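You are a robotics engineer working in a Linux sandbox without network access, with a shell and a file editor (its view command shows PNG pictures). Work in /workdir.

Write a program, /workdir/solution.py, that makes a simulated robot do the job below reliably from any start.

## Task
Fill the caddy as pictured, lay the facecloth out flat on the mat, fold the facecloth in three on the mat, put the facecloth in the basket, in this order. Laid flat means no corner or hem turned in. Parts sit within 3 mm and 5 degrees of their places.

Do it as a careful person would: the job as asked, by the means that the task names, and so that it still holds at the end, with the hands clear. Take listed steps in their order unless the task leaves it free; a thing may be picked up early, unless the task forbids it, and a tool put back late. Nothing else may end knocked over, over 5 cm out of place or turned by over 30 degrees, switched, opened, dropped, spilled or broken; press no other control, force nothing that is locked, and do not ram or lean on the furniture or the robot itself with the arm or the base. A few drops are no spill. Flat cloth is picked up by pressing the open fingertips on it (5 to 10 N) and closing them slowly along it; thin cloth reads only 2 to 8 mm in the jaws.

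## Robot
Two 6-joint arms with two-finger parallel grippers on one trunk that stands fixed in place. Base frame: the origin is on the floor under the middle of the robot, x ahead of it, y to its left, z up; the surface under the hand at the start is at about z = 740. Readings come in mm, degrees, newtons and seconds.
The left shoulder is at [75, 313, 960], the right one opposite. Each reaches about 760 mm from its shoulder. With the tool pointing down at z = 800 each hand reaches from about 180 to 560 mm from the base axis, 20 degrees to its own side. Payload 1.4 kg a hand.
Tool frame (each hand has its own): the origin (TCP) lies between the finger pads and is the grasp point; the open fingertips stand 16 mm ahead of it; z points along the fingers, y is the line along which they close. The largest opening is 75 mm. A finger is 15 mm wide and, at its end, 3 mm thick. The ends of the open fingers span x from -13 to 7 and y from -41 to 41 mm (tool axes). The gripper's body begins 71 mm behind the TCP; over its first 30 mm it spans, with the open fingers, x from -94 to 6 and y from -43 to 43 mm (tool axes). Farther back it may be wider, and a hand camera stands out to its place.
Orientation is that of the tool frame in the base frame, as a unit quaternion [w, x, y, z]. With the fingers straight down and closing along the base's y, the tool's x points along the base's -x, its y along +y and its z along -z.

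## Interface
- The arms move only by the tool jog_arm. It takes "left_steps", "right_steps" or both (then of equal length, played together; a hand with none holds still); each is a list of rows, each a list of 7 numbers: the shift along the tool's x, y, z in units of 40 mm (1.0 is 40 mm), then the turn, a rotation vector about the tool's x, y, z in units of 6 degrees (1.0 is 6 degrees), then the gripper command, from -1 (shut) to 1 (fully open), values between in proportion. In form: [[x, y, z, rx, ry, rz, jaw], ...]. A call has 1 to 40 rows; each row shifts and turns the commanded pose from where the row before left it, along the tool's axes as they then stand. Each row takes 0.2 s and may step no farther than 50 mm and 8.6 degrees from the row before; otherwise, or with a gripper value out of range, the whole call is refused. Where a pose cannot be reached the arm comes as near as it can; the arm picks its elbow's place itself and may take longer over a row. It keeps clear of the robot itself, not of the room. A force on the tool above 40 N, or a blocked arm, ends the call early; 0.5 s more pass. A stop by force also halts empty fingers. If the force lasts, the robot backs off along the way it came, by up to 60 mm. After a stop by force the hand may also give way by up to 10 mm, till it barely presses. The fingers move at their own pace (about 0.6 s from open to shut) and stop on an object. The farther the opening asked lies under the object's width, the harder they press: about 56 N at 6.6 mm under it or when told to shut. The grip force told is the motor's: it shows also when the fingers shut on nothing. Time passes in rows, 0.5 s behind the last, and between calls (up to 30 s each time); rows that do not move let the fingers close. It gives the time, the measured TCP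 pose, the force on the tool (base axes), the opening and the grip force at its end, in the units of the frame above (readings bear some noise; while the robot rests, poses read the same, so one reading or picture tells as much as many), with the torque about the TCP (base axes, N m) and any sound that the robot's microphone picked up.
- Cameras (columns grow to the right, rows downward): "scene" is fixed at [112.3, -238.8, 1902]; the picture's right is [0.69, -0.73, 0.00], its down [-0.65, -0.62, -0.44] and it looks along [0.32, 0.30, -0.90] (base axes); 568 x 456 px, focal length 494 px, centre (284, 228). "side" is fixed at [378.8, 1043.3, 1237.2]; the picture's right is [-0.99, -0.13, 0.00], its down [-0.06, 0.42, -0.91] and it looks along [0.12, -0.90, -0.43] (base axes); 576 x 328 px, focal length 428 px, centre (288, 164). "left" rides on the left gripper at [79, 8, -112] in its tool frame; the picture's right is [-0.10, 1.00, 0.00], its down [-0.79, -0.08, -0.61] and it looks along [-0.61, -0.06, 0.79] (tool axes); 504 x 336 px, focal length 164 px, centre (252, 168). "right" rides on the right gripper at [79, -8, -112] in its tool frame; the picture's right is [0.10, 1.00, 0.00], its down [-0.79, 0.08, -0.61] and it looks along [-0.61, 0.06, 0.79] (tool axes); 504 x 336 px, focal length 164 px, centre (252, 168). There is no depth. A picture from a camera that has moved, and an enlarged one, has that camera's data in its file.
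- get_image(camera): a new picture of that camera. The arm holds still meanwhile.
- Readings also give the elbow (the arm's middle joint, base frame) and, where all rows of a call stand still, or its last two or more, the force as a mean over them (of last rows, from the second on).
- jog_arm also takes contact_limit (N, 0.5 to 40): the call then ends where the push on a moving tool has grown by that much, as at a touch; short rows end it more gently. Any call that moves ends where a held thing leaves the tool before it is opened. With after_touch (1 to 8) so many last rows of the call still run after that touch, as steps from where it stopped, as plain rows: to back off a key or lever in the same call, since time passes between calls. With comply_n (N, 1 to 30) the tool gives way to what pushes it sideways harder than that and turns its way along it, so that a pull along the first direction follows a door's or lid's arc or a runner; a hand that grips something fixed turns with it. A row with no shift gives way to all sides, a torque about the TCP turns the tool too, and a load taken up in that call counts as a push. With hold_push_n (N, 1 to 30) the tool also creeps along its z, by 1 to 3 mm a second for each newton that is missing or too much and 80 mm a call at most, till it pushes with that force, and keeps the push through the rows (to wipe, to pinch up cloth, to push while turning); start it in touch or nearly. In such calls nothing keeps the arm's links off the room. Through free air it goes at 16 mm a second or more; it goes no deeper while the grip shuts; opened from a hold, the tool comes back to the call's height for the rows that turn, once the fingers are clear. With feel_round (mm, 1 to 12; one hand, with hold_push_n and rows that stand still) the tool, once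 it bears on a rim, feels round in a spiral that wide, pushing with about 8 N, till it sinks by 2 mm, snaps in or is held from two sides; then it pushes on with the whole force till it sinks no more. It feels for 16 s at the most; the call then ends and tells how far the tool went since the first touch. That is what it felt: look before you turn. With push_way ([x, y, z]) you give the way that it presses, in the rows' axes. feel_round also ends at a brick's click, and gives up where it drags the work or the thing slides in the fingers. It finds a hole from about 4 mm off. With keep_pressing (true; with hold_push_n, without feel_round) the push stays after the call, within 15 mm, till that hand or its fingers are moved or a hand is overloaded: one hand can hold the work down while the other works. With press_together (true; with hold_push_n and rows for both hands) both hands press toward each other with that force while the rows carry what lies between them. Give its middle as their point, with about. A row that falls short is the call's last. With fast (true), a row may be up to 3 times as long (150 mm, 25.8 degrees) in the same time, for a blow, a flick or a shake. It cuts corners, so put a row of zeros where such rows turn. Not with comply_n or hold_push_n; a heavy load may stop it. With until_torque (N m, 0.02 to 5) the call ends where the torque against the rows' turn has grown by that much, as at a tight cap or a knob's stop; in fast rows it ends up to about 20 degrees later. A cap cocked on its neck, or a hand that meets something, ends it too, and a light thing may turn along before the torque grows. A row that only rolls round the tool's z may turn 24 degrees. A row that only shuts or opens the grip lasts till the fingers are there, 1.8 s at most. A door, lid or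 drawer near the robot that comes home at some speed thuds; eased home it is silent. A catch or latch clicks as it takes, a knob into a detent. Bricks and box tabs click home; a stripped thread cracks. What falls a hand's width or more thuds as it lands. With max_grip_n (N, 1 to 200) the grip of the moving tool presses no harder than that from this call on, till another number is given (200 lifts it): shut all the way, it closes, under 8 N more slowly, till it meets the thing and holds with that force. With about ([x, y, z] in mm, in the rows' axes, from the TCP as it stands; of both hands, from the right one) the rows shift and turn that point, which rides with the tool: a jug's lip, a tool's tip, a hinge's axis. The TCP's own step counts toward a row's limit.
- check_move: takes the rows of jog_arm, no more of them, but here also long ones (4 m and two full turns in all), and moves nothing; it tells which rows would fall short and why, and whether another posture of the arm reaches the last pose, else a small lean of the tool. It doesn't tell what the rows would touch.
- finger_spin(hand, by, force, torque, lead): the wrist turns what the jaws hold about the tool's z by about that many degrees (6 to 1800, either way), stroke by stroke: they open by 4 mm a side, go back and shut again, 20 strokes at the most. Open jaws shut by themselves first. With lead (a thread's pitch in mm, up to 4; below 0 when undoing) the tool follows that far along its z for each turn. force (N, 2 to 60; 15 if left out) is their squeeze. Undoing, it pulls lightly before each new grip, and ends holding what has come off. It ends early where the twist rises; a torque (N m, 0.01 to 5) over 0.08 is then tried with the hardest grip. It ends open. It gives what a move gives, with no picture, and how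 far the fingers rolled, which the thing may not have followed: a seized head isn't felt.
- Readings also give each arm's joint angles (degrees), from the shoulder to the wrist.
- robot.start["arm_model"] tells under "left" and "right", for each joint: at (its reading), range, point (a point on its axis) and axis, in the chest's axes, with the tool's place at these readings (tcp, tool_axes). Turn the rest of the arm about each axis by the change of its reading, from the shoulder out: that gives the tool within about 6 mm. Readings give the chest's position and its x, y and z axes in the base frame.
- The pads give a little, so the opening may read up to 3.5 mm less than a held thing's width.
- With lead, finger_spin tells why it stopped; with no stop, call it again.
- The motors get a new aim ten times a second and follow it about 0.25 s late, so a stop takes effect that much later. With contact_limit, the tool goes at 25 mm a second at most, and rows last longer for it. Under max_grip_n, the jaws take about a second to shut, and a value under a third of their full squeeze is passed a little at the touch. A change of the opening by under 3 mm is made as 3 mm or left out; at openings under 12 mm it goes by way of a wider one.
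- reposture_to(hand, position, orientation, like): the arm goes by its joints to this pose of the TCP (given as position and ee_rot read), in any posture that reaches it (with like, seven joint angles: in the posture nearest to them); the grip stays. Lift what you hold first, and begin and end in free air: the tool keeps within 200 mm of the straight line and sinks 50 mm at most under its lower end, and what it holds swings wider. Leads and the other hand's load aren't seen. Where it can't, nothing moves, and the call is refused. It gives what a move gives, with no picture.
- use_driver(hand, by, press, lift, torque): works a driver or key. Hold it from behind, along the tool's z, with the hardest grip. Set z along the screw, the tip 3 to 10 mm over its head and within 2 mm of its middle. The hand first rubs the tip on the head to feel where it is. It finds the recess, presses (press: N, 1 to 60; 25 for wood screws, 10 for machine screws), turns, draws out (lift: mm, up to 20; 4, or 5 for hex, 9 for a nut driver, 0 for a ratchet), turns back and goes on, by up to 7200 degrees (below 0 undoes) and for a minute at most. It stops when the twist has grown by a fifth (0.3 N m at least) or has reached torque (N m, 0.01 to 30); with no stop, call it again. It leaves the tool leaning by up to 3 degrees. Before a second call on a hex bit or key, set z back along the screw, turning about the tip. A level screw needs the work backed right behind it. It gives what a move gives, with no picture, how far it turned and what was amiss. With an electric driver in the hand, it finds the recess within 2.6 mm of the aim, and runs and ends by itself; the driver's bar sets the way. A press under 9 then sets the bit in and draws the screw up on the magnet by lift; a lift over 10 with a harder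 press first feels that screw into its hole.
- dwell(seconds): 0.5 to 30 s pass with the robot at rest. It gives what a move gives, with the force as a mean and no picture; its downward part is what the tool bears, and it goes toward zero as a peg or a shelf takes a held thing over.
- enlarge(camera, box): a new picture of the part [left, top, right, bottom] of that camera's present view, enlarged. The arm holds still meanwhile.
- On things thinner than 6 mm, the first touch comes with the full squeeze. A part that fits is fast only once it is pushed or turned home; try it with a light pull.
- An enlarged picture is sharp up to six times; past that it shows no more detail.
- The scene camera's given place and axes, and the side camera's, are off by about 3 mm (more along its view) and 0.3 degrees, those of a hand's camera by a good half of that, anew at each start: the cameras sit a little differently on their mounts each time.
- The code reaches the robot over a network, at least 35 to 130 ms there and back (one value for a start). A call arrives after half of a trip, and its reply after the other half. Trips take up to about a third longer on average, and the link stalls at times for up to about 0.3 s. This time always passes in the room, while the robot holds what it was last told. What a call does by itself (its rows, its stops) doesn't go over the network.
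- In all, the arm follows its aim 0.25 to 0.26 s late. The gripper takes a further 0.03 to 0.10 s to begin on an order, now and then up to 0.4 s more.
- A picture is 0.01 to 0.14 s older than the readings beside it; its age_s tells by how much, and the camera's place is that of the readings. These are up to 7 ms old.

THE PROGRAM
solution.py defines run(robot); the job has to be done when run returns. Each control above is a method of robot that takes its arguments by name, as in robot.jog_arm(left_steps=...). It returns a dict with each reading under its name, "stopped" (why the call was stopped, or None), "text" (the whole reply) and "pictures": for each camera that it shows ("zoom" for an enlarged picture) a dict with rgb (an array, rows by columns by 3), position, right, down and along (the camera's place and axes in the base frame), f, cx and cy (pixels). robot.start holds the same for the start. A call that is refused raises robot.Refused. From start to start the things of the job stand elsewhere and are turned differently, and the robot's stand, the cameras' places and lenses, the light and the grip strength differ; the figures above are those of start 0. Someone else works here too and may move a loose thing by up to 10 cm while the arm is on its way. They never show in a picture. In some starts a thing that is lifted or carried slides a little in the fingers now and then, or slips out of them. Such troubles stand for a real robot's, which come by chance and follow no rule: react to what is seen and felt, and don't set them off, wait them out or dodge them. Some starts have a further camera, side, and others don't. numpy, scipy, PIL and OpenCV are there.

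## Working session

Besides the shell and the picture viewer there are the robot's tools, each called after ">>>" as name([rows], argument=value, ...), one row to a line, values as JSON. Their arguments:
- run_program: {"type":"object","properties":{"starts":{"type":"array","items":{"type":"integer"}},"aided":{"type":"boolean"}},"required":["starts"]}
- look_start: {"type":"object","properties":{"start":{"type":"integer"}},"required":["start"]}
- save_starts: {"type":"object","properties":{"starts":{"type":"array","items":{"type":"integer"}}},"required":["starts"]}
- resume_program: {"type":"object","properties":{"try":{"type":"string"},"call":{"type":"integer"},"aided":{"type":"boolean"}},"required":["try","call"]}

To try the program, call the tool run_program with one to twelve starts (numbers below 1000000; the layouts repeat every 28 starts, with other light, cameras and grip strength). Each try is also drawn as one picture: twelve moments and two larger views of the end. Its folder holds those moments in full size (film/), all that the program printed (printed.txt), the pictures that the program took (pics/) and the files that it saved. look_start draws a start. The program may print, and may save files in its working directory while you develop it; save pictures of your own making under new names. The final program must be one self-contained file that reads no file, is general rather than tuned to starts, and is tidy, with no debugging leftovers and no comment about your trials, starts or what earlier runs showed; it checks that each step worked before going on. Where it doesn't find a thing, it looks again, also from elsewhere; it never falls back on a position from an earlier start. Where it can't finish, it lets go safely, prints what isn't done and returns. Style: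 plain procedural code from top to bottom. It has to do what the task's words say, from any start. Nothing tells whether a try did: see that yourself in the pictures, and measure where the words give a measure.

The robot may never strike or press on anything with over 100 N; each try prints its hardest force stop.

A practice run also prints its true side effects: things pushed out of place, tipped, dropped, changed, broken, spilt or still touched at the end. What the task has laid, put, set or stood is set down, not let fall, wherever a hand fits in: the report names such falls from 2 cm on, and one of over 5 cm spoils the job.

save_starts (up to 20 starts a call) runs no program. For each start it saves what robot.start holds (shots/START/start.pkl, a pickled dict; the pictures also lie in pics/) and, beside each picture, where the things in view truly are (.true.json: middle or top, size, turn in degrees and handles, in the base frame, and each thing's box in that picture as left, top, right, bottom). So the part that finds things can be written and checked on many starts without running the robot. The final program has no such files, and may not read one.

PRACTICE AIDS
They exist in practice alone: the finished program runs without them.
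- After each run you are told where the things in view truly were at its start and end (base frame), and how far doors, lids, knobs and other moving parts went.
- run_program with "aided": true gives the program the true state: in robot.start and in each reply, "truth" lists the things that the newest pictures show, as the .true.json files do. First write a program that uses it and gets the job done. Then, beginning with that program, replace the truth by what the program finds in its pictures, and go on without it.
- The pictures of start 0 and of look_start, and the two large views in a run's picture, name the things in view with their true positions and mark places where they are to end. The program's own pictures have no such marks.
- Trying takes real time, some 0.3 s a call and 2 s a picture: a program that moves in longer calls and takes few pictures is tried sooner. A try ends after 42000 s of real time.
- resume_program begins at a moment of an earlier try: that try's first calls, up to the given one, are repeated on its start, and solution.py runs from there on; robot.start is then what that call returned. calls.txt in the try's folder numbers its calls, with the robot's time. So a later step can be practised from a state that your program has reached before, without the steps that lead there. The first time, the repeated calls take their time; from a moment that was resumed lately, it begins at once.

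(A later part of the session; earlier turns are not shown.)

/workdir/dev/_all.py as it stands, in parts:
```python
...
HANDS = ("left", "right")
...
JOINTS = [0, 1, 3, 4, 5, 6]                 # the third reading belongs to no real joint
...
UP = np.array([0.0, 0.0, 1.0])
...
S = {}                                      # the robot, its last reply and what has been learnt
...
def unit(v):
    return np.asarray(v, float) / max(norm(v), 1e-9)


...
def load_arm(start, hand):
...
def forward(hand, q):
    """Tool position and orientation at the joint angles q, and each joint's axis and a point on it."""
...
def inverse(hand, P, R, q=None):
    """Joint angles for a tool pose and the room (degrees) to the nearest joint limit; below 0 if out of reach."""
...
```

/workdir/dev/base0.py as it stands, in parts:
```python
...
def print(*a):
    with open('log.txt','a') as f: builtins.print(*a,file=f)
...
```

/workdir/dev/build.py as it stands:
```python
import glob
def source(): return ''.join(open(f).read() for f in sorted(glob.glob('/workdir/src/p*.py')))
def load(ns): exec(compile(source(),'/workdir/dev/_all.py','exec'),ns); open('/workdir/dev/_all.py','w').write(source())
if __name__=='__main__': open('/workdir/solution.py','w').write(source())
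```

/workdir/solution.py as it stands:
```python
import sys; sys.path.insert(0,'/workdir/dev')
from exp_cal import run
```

View /workdir/v/a.png

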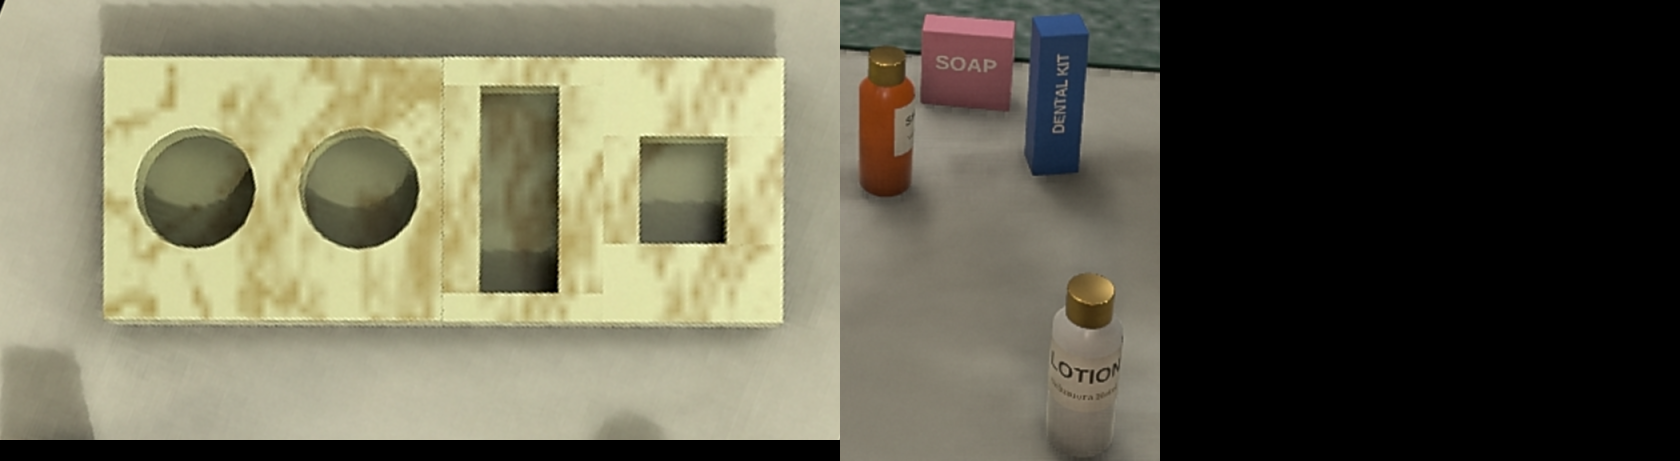

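```bash
cd /workdir; sed -i "s/e\['r2'\]/e['r']/" dev/t_cal.py; time python3 dev/t_cal.py
```

```text
1 left [ 3.6  4.6 -5.3  3.   0.3 -1.7] [1.  0.3 1.1 0.1 0.3 0.1] [157, 5, 0]
1 left [ 0.4 -0.5 -5.3  1.7  1.8 -2.3] [0.8 0.3 0.5 0.1 0.2 0.1] [121, 110, 152]
1 left [ 3.2  3.8 -6.7  3.1  0.  -1.7] [1.2 3.1 1.1 0.2 0.3 0.2] [106, 0, 0]
1 left [ 0.8 -0.9 -7.3  2.1  1.8 -1.8] [1.2 0.5 0.7 0.1 0.2 0.2] [107, 100, 136]
1 left [ 4.2  9.2 -7.3  4.1  0.6 -2.1] [0.2 0.4 0.3 0.1 0.1 0.1] [150, 76, 105]
1 left [ 0.4  0.2 -3.7  1.6  1.9 -2.4] [0.9 0.4 0.6 0.1 0.2 0.1] [135, 97, 148]
1 left [  6.4   7.4 -10.5   4.6   0.   -1.3] [0.9 1.9 0.8 0.2 0.2 0.3] [119, 0, 0]
1 left [ 0.   4.3 -4.4  2.4  1.7 -2.4] [0.6 0.5 1.  0.1 0.2 0.1] [108, 84, 129]
1 left [ 2.4  7.1 -6.2  3.3  1.4 -1.9] [0.9 0.4 0.4 0.1 0.2 0.1] [114, 100, 148]
1 left [ 0.5  4.2 -5.   2.6  1.8 -2.2] [0.8 0.4 0.7 0.1 0.2 0.1] [144, 79, 123]
1 left [  7.3   7.1 -10.6   4.3  -0.4  -1.3] [1.3 2.9 1.7 0.3 0.4 0.4] [104, 0, 0]
1 left [ 1.4  0.6 -2.   1.   1.7 -2.4] [1.1 0.6 1.  0.1 0.2 0.1] [136, 92, 138]
1 left [ 4.4  4.8 -8.3  3.4 -0.1 -1.3] [1.2 2.5 1.  0.2 0.3 0.2] [123, 0, 0]
1 left [ 2.5 -0.1 -5.   2.1  1.  -2.5] [0.8 1.8 1.1 0.4 0.3 0.3] [34, 90, 148]
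1 left [  6.    5.9 -12.4   4.5  -0.4  -1.4] [1.3 3.2 1.9 0.3 0.4 0.4] [100, 0, 0]
1 left [ 3.4  5.3 -8.1  3.3  1.1 -1.6] [0.4 0.3 0.3 0.1 0.1 0.1] [157, 86, 140]
1 right [-3.7  4.6  6.1 -1.5 -3.3 -0.1] [1.5 1.5 0.5 0.1 0.3 0.3] [98, 95, 90]
1 right [-3.4  3.4  5.6 -1.2 -2.9  1.2] [0.4 0.6 0.7 0.1 0.1 0.1] [150, 59, 40]
1 right [-4.1  7.8  3.8 -0.8 -2.8  0.9] [1.4 0.7 0.6 0.1 0.2 0.1] [133, 86, 120]
1 right [ 1.3 -3.4  4.6 -2.2 -1.9  1.2] [8.9 1.5 3.3 0.4 0.8 0.5] [105, 0, 0]
1 right [-5.6  5.6  7.4 -1.7 -2.7  0.4] [1.9 1.5 0.9 0.2 0.3 0.3] [97, 51, 59]
1 right [-3.1  4.2  5.5 -1.5 -2.9  0.4] [1.5 0.8 0.4 0.1 0.2 0.2] [117, 98, 126]
1 right [-0.7  1.7  2.1 -1.1 -3.1  1.2] [0.4 1.1 0.6 0.2 0.1 0.1] [147, 10, 5]
1 right [ 2.3 -0.4  2.8 -2.3 -1.8  0.9] [9.2 6.6 6.8 0.9 1.6 1.1] [68, 0, 0]
1 right [ 0.6  1.4  4.1 -1.4 -3.4  0.5] [1.2 1.6 0.3 0.1 0.2 0.1] [123, 82, 24]
1 right [ 1.9  0.5  4.2 -1.5 -2.3  0.6] [9.5 5.9 5.8 0.7 2.  1.6] [80, 0, 0]
1 right [-0.9  9.3 11.  -0.6 -4.8 -0.1] [2.3 1.2 1.4 0.2 0.4 0.3] [80, 93, 130]
1 right [ 0.7 -2.1  0.1 -1.1 -1.5  1.3] [9.7 8.  9.3 2.1 1.6 0.7] [20, 0, 0]
1 right [-4.6  7.6  3.6 -1.  -3.2  1. ] [0.3 0.9 0.6 0.1 0.2 0.2] [131, 36, 36]
1 right [-4.   6.9  4.1 -0.7 -3.5  0.3] [1.3 1.4 1.1 0.1 0.4 0.4] [77, 78, 83]
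1 right [-0.   3.7  4.6 -0.5 -3.1  1.5] [0.9 2.  1.3 0.2 0.3 0.2] [113, 27, 17]
1 right [ 2.3 -3.6  3.  -1.9 -2.8  1.7] [1.2 1.2 2.1 0.2 0.2 0.1] [121, 95, 50]
real	0m53.443s
user	0m53.404s
sys	0m0.232s
```

View /workdir/v/a.png

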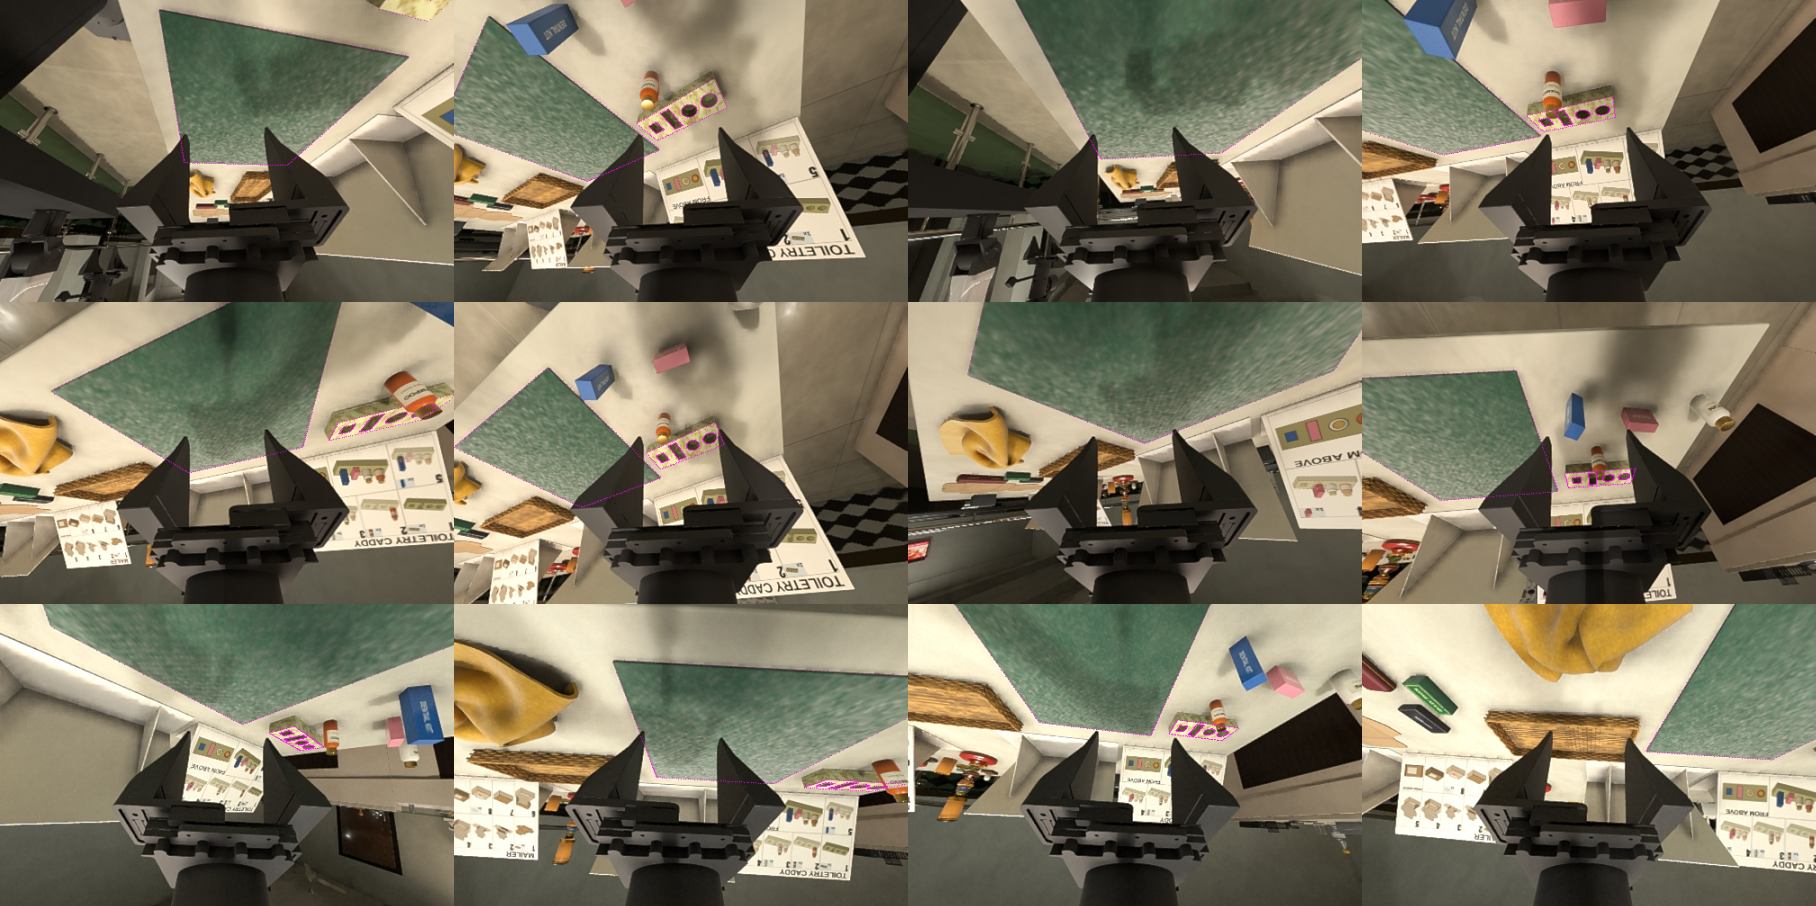

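```bash
cd /workdir; cat > dev/t_model.py <<'E'
import sys; sys.path.insert(0,'/workdir/dev')
from lib import *
import build; build.load(globals())
np.set_printoptions(precision=1,suppress=True,linewidth=200)
O=pickle.load(open('dev/calfit.pkl','rb'))
def feats(h,o,opts):
    r=o['e']['r']; q=np.array(r[h+'_joint angles'])[JOINTS]; P,R,ax,pt=forward(h,q)
    Jm=np.r_[np.radians(np.cross(ax,P-pt)).T,ax.T]
    cols=[Jm]; sp=[[2]*6]
    if 'cam' in opts:
        c=o['cam']['position']
        cols.append(np.r_[R,np.zeros((3,3))]); sp.append([1.5]*3)
        cols.append(np.r_[np.radians(np.cross(R.T,P-c)).T,R]); sp.append([.2]*3)
    if 'sag' in opts:
        ms=[(1.2,(pt[1]+pt[2])/2,1),(0.8,(pt[2]+pt[3])/2,2),(0.4,pt[3],3),(0.4,pt[4],4),(0.9,(pt[5]+P)/2*0+pt[5]+0.3*(P-pt[5]),5)]
        tau=np.array([sum(m*9.81*np.cross(c-pt[j],-UP)@ax[j]/1000 for m,c,k in ms if k>=j) for j in range(6)])
        cols.append((Jm*tau)[:,1:5]); sp.append([.3,.3,1,1])
    if 'back' in opts:
        dq=np.clip((q-o['e']['q0'][JOINTS])/1.5,-1,1)
        cols.append(Jm*dq); sp.append([.3]*6)
    if 'gain' in opts:
        cols.append(Jm*(q-[0,50,70,45,90,0])/50); sp.append([.5]*6)
    if 'base' in opts:
        cols.append(np.r_[np.eye(3),np.zeros((3,3))]); sp.append([2]*3)
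        cols.append(np.r_[np.radians(np.cross(np.eye(3),P-pt[0])).T,np.eye(3)][:,:2]); sp.append([.3]*2)
    return np.concatenate(cols,1),np.concatenate(sp)
for opts in ([],['cam'],['cam','sag'],['cam','back'],['cam','gain'],['cam','base'],['cam','sag','back'],['cam','sag','back','gain','base']):
    res=[];loo=[];pars=[]
    for s in O:
        S['arm']={h:load_arm(load(s),h) for h in HANDS}
        for h in HANDS:
            obs=[o for o in O[s] if o['h']==h and o['n']>100]
            F=[feats(h,o,opts) for o in obs]; sp=F[0][1]
            W=[np.linalg.inv(o['C']+np.diag([.5]*3+[.1]*3)**2) for o in obs]
            def solve(ix,rw):
                H=np.diag(1/sp**2)+sum(rw[i]*F[i][0].T@W[i]@F[i][0] for i in ix); return np.linalg.solve(H,sum(rw[i]*F[i][0].T@W[i]@obs[i]['x'] for i in ix))
            rw=np.ones(len(obs))
            for it in range(5):
                p=solve(range(len(obs)),rw); chi=np.array([(o['x']-f[0]@p)@w@(o['x']-f[0]@p) for o,f,w in zip(obs,F,W)]); rw=1/(1+chi/30)
            pars.append(p)
            for i,o in enumerate(obs):
                if np.sqrt(np.diag(o['C'])[:3]).max()<1.3:
                    loo.append(o['x']-F[i][0]@solve([k for k in range(len(obs)) if k!=i],rw))
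    print(opts,len(loo),np.round(1.48*np.median(np.abs(loo),0),2).tolist(),np.round(np.percentile(np.abs(loo),97,axis=0),1).tolist())
    if opts==['cam','sag','back']: print(np.round(np.mean(pars,0),2).tolist()); print(np.round(np.std(pars,0),2).tolist()); print(np.array(pars)[:6])
E
python3 dev/t_model.py
```

```text
[] 148 [2.12, 2.08, 1.61, 0.34, 0.41, 0.2] [4.5, 5.7, 5.0, 0.7, 0.9, 0.5]
['cam'] 148 [1.38, 1.63, 1.49, 0.33, 0.34, 0.17] [3.6, 4.9, 3.8, 0.6, 0.7, 0.5]
['cam', 'sag'] 148 [1.41, 1.64, 1.29, 0.3, 0.26, 0.19] [3.2, 4.7, 3.6, 0.7, 0.7, 0.5]
['cam', 'back'] 148 [1.41, 1.52, 1.42, 0.31, 0.28, 0.2] [3.8, 4.1, 3.9, 0.6, 0.7, 0.6]
['cam', 'gain'] 148 [1.4, 1.38, 1.35, 0.3, 0.29, 0.22] [3.2, 3.3, 3.4, 0.7, 0.8, 0.6]
['cam', 'base'] 148 [1.05, 1.06, 1.01, 0.19, 0.2, 0.15] [2.1, 2.6, 2.1, 0.4, 0.5, 0.3]
['cam', 'sag', 'back'] 148 [1.37, 1.51, 1.3, 0.31, 0.27, 0.19] [3.4, 4.2, 3.9, 0.7, 0.7, 0.6]
[-0.14, -0.89, 0.56, -0.43, 0.15, 0.15, 0.99, 0.36, -0.35, -0.01, -0.18, -0.02, 0.06, -0.01, 0.26, 0.27, -0.1, 0.03, -0.01, -0.04, -0.09, -0.07]
[0.61, 1.66, 1.43, 1.74, 1.41, 1.72, 2.45, 1.21, 1.8, 0.16, 0.22, 0.05, 0.05, 0.17, 0.5, 0.7, 0.12, 0.07, 0.07, 0.08, 0.11, 0.05]
[[-0.2  1.8 -3.1  2.3  1.4 -2.8 -3.  -1.2  2.2 -0.1  0.1  0.1 -0.   0.2  0.5  0.4 -0.3  0.   0.1 -0.1 -0.2 -0.1]
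 [ 1.  -3.2  2.3 -2.6  1.8 -0.9  2.5  0.5  1.   0.4 -0.1 -0.   0.1  0.   0.2  0.8  0.1  0.1  0.   0.  -0.2 -0.1]
 [-0.2 -2.1  2.1 -1.6 -0.2 -0.1  3.5  0.4 -0.2 -0.2 -0.4 -0.   0.1 -0.1  0.7  1.8 -0.   0.   0.  -0.1 -0.1  0. ]
 [ 0.3 -2.2  3.7 -2.4 -0.   1.6  2.6 -0.6 -1.3  0.  -0.1  0.   0.1 -0.3 -0.1  0.4  0.   0.  -0.1 -0.1 -0.  -0. ]
 [-1.3 -2.   0.3 -1.6 -2.7 -1.   4.2  0.4 -1.4 -0.  -0.4  0.   0.1  0.1  1.1  0.  -0.1  0.2  0.  -0.  -0.  -0.1]
 [ 0.9 -0.1  0.1 -1.1  2.  -0.6 -0.8  2.3 -2.1  0.1  0.1 -0.1  0.   0.  -0.2 -1.1  0.1  0.1  0.   0.   0.  -0.1]]
['cam', 'sag', 'back', 'gain', 'base'] 148 [0.97, 0.78, 0.69, 0.16, 0.14, 0.13] [1.9, 2.6, 2.3, 0.5, 0.5, 0.4]
```

```bash
cd /workdir; python3 - <<'E'
s=open('dev/t_model.py').read()
s=s.replace("    return np.concatenate(cols,1)","""    if 'geo' in opts:
        for j in range(6):
            a=ax[j]; nx=(pt[j+1] if j<5 else P)-pt[j]; u=unit(nx-a*(a@nx)); v=np.cross(a,u); B=np.array([u,v,a])
            cols.append(np.r_[B.T,np.zeros((3,3))]); sp.append([GL]*3)
            cols.append(np.r_[np.radians(np.cross(B[:2],P-pt[j])).T,B[:2].T]); sp.append([GA]*2)
    if 'sin' in opts:
        cols.append(Jm*np.sin(np.radians(q))); cols.append(Jm*np.cos(np.radians(q))); sp.append([.4]*12)
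    return np.concatenate(cols,1)""")
i=s.index("for opts in"); j=s.index("\n",i)
s=s[:i]+"GL,GA=.7,.2\nfor opts in (['cam','base'],['cam','base','sag'],['cam','base','back'],['cam','base','gain'],['cam','base','sin'],['cam','base','geo'],['cam','base','sag','back'],['cam','base','sag','back','geo']):"+s[j:]
s=s.replace("if opts==['cam','sag','back']","if opts==['cam','base','sag','back']").replace("sp.append([2]*3)","sp.append([4]*3)").replace("sp.append([.3]*2)","sp.append([.6]*2)").replace("[1.5]*3","[2]*3")
open('dev/t_model.py','w').write(s)
E
python3 dev/t_model.py
```

```text
['cam', 'base'] 148 [1.02, 1.02, 0.92, 0.18, 0.19, 0.14] [2.4, 2.6, 1.9, 0.4, 0.5, 0.3]
['cam', 'base', 'sag'] 148 [1.02, 0.98, 0.74, 0.17, 0.15, 0.14] [2.2, 2.6, 1.8, 0.4, 0.6, 0.3]
['cam', 'base', 'back'] 148 [0.92, 0.71, 0.73, 0.15, 0.19, 0.12] [2.0, 2.5, 1.9, 0.4, 0.4, 0.3]
['cam', 'base', 'gain'] 148 [0.92, 0.92, 0.71, 0.15, 0.16, 0.17] [2.0, 2.7, 1.7, 0.4, 0.5, 0.4]
['cam', 'base', 'sin'] 148 [0.9, 0.93, 0.73, 0.16, 0.18, 0.16] [2.1, 2.8, 1.8, 0.4, 0.5, 0.4]
['cam', 'base', 'geo'] 148 [0.93, 1.04, 0.8, 0.16, 0.19, 0.16] [2.3, 2.5, 1.7, 0.4, 0.5, 0.3]
['cam', 'base', 'sag', 'back'] 148 [0.94, 0.74, 0.68, 0.13, 0.14, 0.12] [2.1, 2.5, 2.0, 0.4, 0.5, 0.3]
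[-0.06, 0.49, 0.19, -0.54, -0.22, 0.35, 0.38, -0.03, -0.23, -0.03, -0.03, -0.0, 0.03, -0.01, 0.28, 0.56, -0.12, -0.04, -0.01, -0.02, -0.11, -0.05, -1.29, 0.92, 0.18, -0.11, -1.02]
[0.42, 0.76, 0.8, 1.58, 1.42, 1.75, 1.86, 1.0, 1.7, 0.13, 0.12, 0.03, 0.03, 0.11, 0.27, 0.48, 0.04, 0.03, 0.03, 0.04, 0.03, 0.02, 6.62, 2.85, 2.71, 0.13, 0.26]
[[  0.2   0.    1.3   2.    1.1  -2.3  -1.7   0.4   2.5  -0.1  -0.    0.    0.1  -0.2   0.7   0.9  -0.1  -0.1  -0.   -0.   -0.1  -0.1   9.3  -2.   -4.4   0.1  -1.3]
 [  0.7   1.8  -1.   -3.    1.4  -1.   -0.   -1.    0.    0.4  -0.1   0.   -0.    0.2   0.3   1.4  -0.    0.    0.    0.   -0.2  -0.1 -11.7   0.5   7.1  -0.1  -0.8]
 [ -0.1  -0.3   1.2  -1.6  -0.4   0.1   1.9   0.6  -0.8  -0.2  -0.1  -0.    0.   -0.1   0.6   1.5  -0.1  -0.   -0.   -0.   -0.1   0.   -3.4   2.7  -0.6   0.   -0.9]
 [ -0.    0.8   0.1  -2.4  -0.4   1.6   1.4  -1.7  -0.8  -0.1   0.1   0.1   0.    0.    0.    0.4  -0.1  -0.    0.    0.   -0.1  -0.   -7.4  -1.6   1.8  -0.2  -0.9]
 [ -0.9  -0.2   1.3  -2.1  -3.   -0.6   2.4  -1.4   0.1  -0.2   0.1   0.    0.1  -0.1   0.7   0.9  -0.1  -0.   -0.   -0.   -0.1  -0.1  -2.9   5.3   2.1  -0.   -1.3]
 [  0.3   1.5  -0.6  -0.9   1.5  -0.7  -0.5   1.7   0.   -0.1   0.1  -0.   -0.   -0.1   0.1  -0.6  -0.1  -0.1  -0.1   0.   -0.1  -0.   -8.3   1.1  -0.4  -0.3  -1. ]]
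['cam', 'base', 'sag', 'back', 'geo'] 148 [0.9, 0.78, 0.71, 0.13, 0.16, 0.13] [2.0, 2.3, 2.0, 0.4, 0.5, 0.3]
```

```bash
cd /workdir
cat > dev/t_fric.py <<'E'
import sys; sys.path.insert(0,'/workdir/dev')
from lib import *
import build; build.load(globals())
np.set_printoptions(precision=2,suppress=True,linewidth=200)
O=pickle.load(open('dev/calfit.pkl','rb'))
for s in list(O)[:7]:
    S['arm']={h:load_arm(load(s),h) for h in HANDS}
    for h in HANDS:
        E=[];Dq=[]
        for o in O[s]:
            if o['h']!=h: continue
            r=o['e']['r']; q=np.array(r[h+'_joint angles'])[JOINTS]
            qc,_=inverse(h,*o['e']['cmd'],q)
            E.append(qc-q); Dq.append(q-o['e']['q0'][JOINTS])
        E=np.array(E);Dq=np.array(Dq)
        f=lambda j,sg: E[Dq[:,j]*sg>4,j]
        print(s,h,'half',np.array([(np.median(f(j,1))-np.median(f(j,-1)))/2 for j in range(6)]),'bias',np.array([(np.median(f(j,1))+np.median(f(j,-1)))/2 for j in range(6)]),'sd',np.array([np.std(f(j,1)) for j in range(6)]))
E
python3 dev/t_fric.py 2>/dev/null
```

```text
1 left half [ 0.13  0.4  -0.3   0.91  0.56  0.32] bias [ 0.05  0.06 -0.11  0.3  -0.11 -0.09] sd [0.33 0.54 0.71 0.59 0.14 0.21]
1 right half [0.04 0.1  0.31 0.5  0.38 0.33] bias [ 0.05  0.77 -0.36  0.14  0.13  0.01] sd [0.13 0.51 0.41 0.87 0.14 0.17]
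2 left half [0.23 1.   0.72 0.55 0.3  0.33] bias [ 0.09  0.29 -0.51  0.22  0.06 -0.07] sd [0.12 0.23 0.72 0.19 0.05 0.22]
2 right half [0.21 0.14 0.35 0.7  0.38 0.37] bias [-0.03  0.86 -0.24 -0.21 -0.09 -0.05] sd [0.12 0.33 0.5  0.14 0.03 0.02]
4 left half [0.08 0.04 0.5  0.2  0.44 0.4 ] bias [ 0.05  0.59 -0.47  0.3  -0.01 -0.04] sd [0.12 0.4  0.64 0.5  0.18 0.43]
4 right half [ 0.12 -0.01  0.27  0.57  0.63  0.44] bias [-0.04  0.47  0.4   0.1   0.08 -0.22] sd [0.06 0.21 0.88 0.25 0.04 0.38]
6 left half [0.22 0.36 0.22 0.41 0.55 0.36] bias [ 0.12  0.47 -0.65  0.2   0.12  0.01] sd [0.13 0.63 0.48 0.81 0.06 0.12]
6 right half [0.15 0.7  0.58 0.74 0.48 0.39] bias [ 0.1   0.12 -0.37  0.14  0.19 -0.16] sd [0.09 0.59 0.35 0.89 0.18 0.33]
8 left half [0.09 0.68 0.17 0.7  0.38 0.18] bias [-0.09  0.15 -0.21  0.22 -0.16 -0.06] sd [0.   0.23 0.72 0.24 0.06 0.36]
8 right half [0.3  0.81 0.51 0.66 0.38 0.29] bias [ 0.03  0.1  -0.19  0.1  -0.01 -0.03] sd [0.11 0.34 0.65 0.26 0.1  0.06]
9 left half [0.13 0.76 0.64 0.48 0.54 0.32] bias [ 0.21  0.53 -0.72  0.53  0.16  0.19] sd [0.13 0.47 0.6  0.48 0.13 0.18]
9 right half [0.22 0.62 0.53 0.6  0.28 0.45] bias [ 0.   -0.25 -0.03 -0.13 -0.06 -0.03] sd [0.13 0.57 0.52 0.36 0.1  0.15]
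11 left half [0.12 0.51 0.37 0.64 0.43 0.5 ] bias [-0.01  0.36 -0.29  0.04 -0.05 -0.13] sd [0.07 0.29 0.64 0.42 0.19 0.1 ]
11 right half [0.2  0.7  0.62 0.34 0.45 0.5 ] bias [ 0.    0.05 -0.35  0.17  0.12  0.05] sd [0.07 0.2  0.51 0.48 0.22 0.23]
```

```bash
cd /workdir; cat > dev/t_stiff.py <<'E'
import sys; sys.path.insert(0,'/workdir/dev')
from lib import *
import build; build.load(globals())
np.set_printoptions(precision=2,suppress=True,linewidth=200)
O=pickle.load(open('dev/calfit.pkl','rb'))
for s in list(O)[:6]:
    S['arm']={h:load_arm(load(s),h) for h in HANDS}
    E=[];T=[]
    for o in O[s]:
        h=o['h']; r=o['e']['r']; q=np.array(r[h+'_joint angles'])[JOINTS]
        qc,_=inverse(h,*o['e']['cmd'],q); P,R,ax,pt=forward(h,q)
        J=np.r_[np.cross(ax,P-pt).T/1000,ax.T]
        E.append(qc-q); T.append(-J.T@np.r_[r[h+'_wrist_force'],r[h+'_wrist_torque']])
    E=np.array(E);T=np.array(T)
    print(s,'Nm/deg',np.array([np.polyfit(E[:,j],T[:,j],1)[0] for j in range(6)]),'corr',np.array([np.corrcoef(E[:,j],T[:,j])[0,1] for j in range(6)]),'T sd',T.std(0))
E
python3 dev/t_stiff.py 2>/dev/null
```

```text
1 Nm/deg [ 0.49 -0.14  0.11  0.12  0.06  0.13] corr [ 0.39 -0.12  0.08  0.09  0.32  0.51] T sd [0.27 0.78 1.4  1.17 0.1  0.1 ]
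2 Nm/deg [ 0.11 -0.34  1.32 -0.74 -0.01  0.15] corr [ 0.09 -0.25  0.65 -0.48 -0.06  0.41] T sd [0.28 0.94 1.55 1.11 0.1  0.14]
4 Nm/deg [ 0.56 -0.23  1.2  -0.74 -0.01  0.07] corr [ 0.25 -0.15  0.7  -0.46 -0.04  0.28] T sd [0.34 0.87 1.4  1.03 0.12 0.12]
6 Nm/deg [ 0.69 -0.1   0.7  -0.34 -0.02  0.23] corr [ 0.41 -0.1   0.46 -0.27 -0.07  0.65] T sd [0.4  0.83 1.48 1.08 0.14 0.15]
8 Nm/deg [ 0.26 -0.06  1.56 -0.43  0.02  0.16] corr [ 0.24 -0.05  0.71 -0.28  0.1   0.48] T sd [0.26 0.87 1.59 1.18 0.11 0.13]
9 Nm/deg [ 0.6  -0.25  0.87 -0.67 -0.02  0.22] corr [ 0.4  -0.27  0.57 -0.45 -0.1   0.58] T sd [0.33 0.86 1.48 1.16 0.11 0.16]
```

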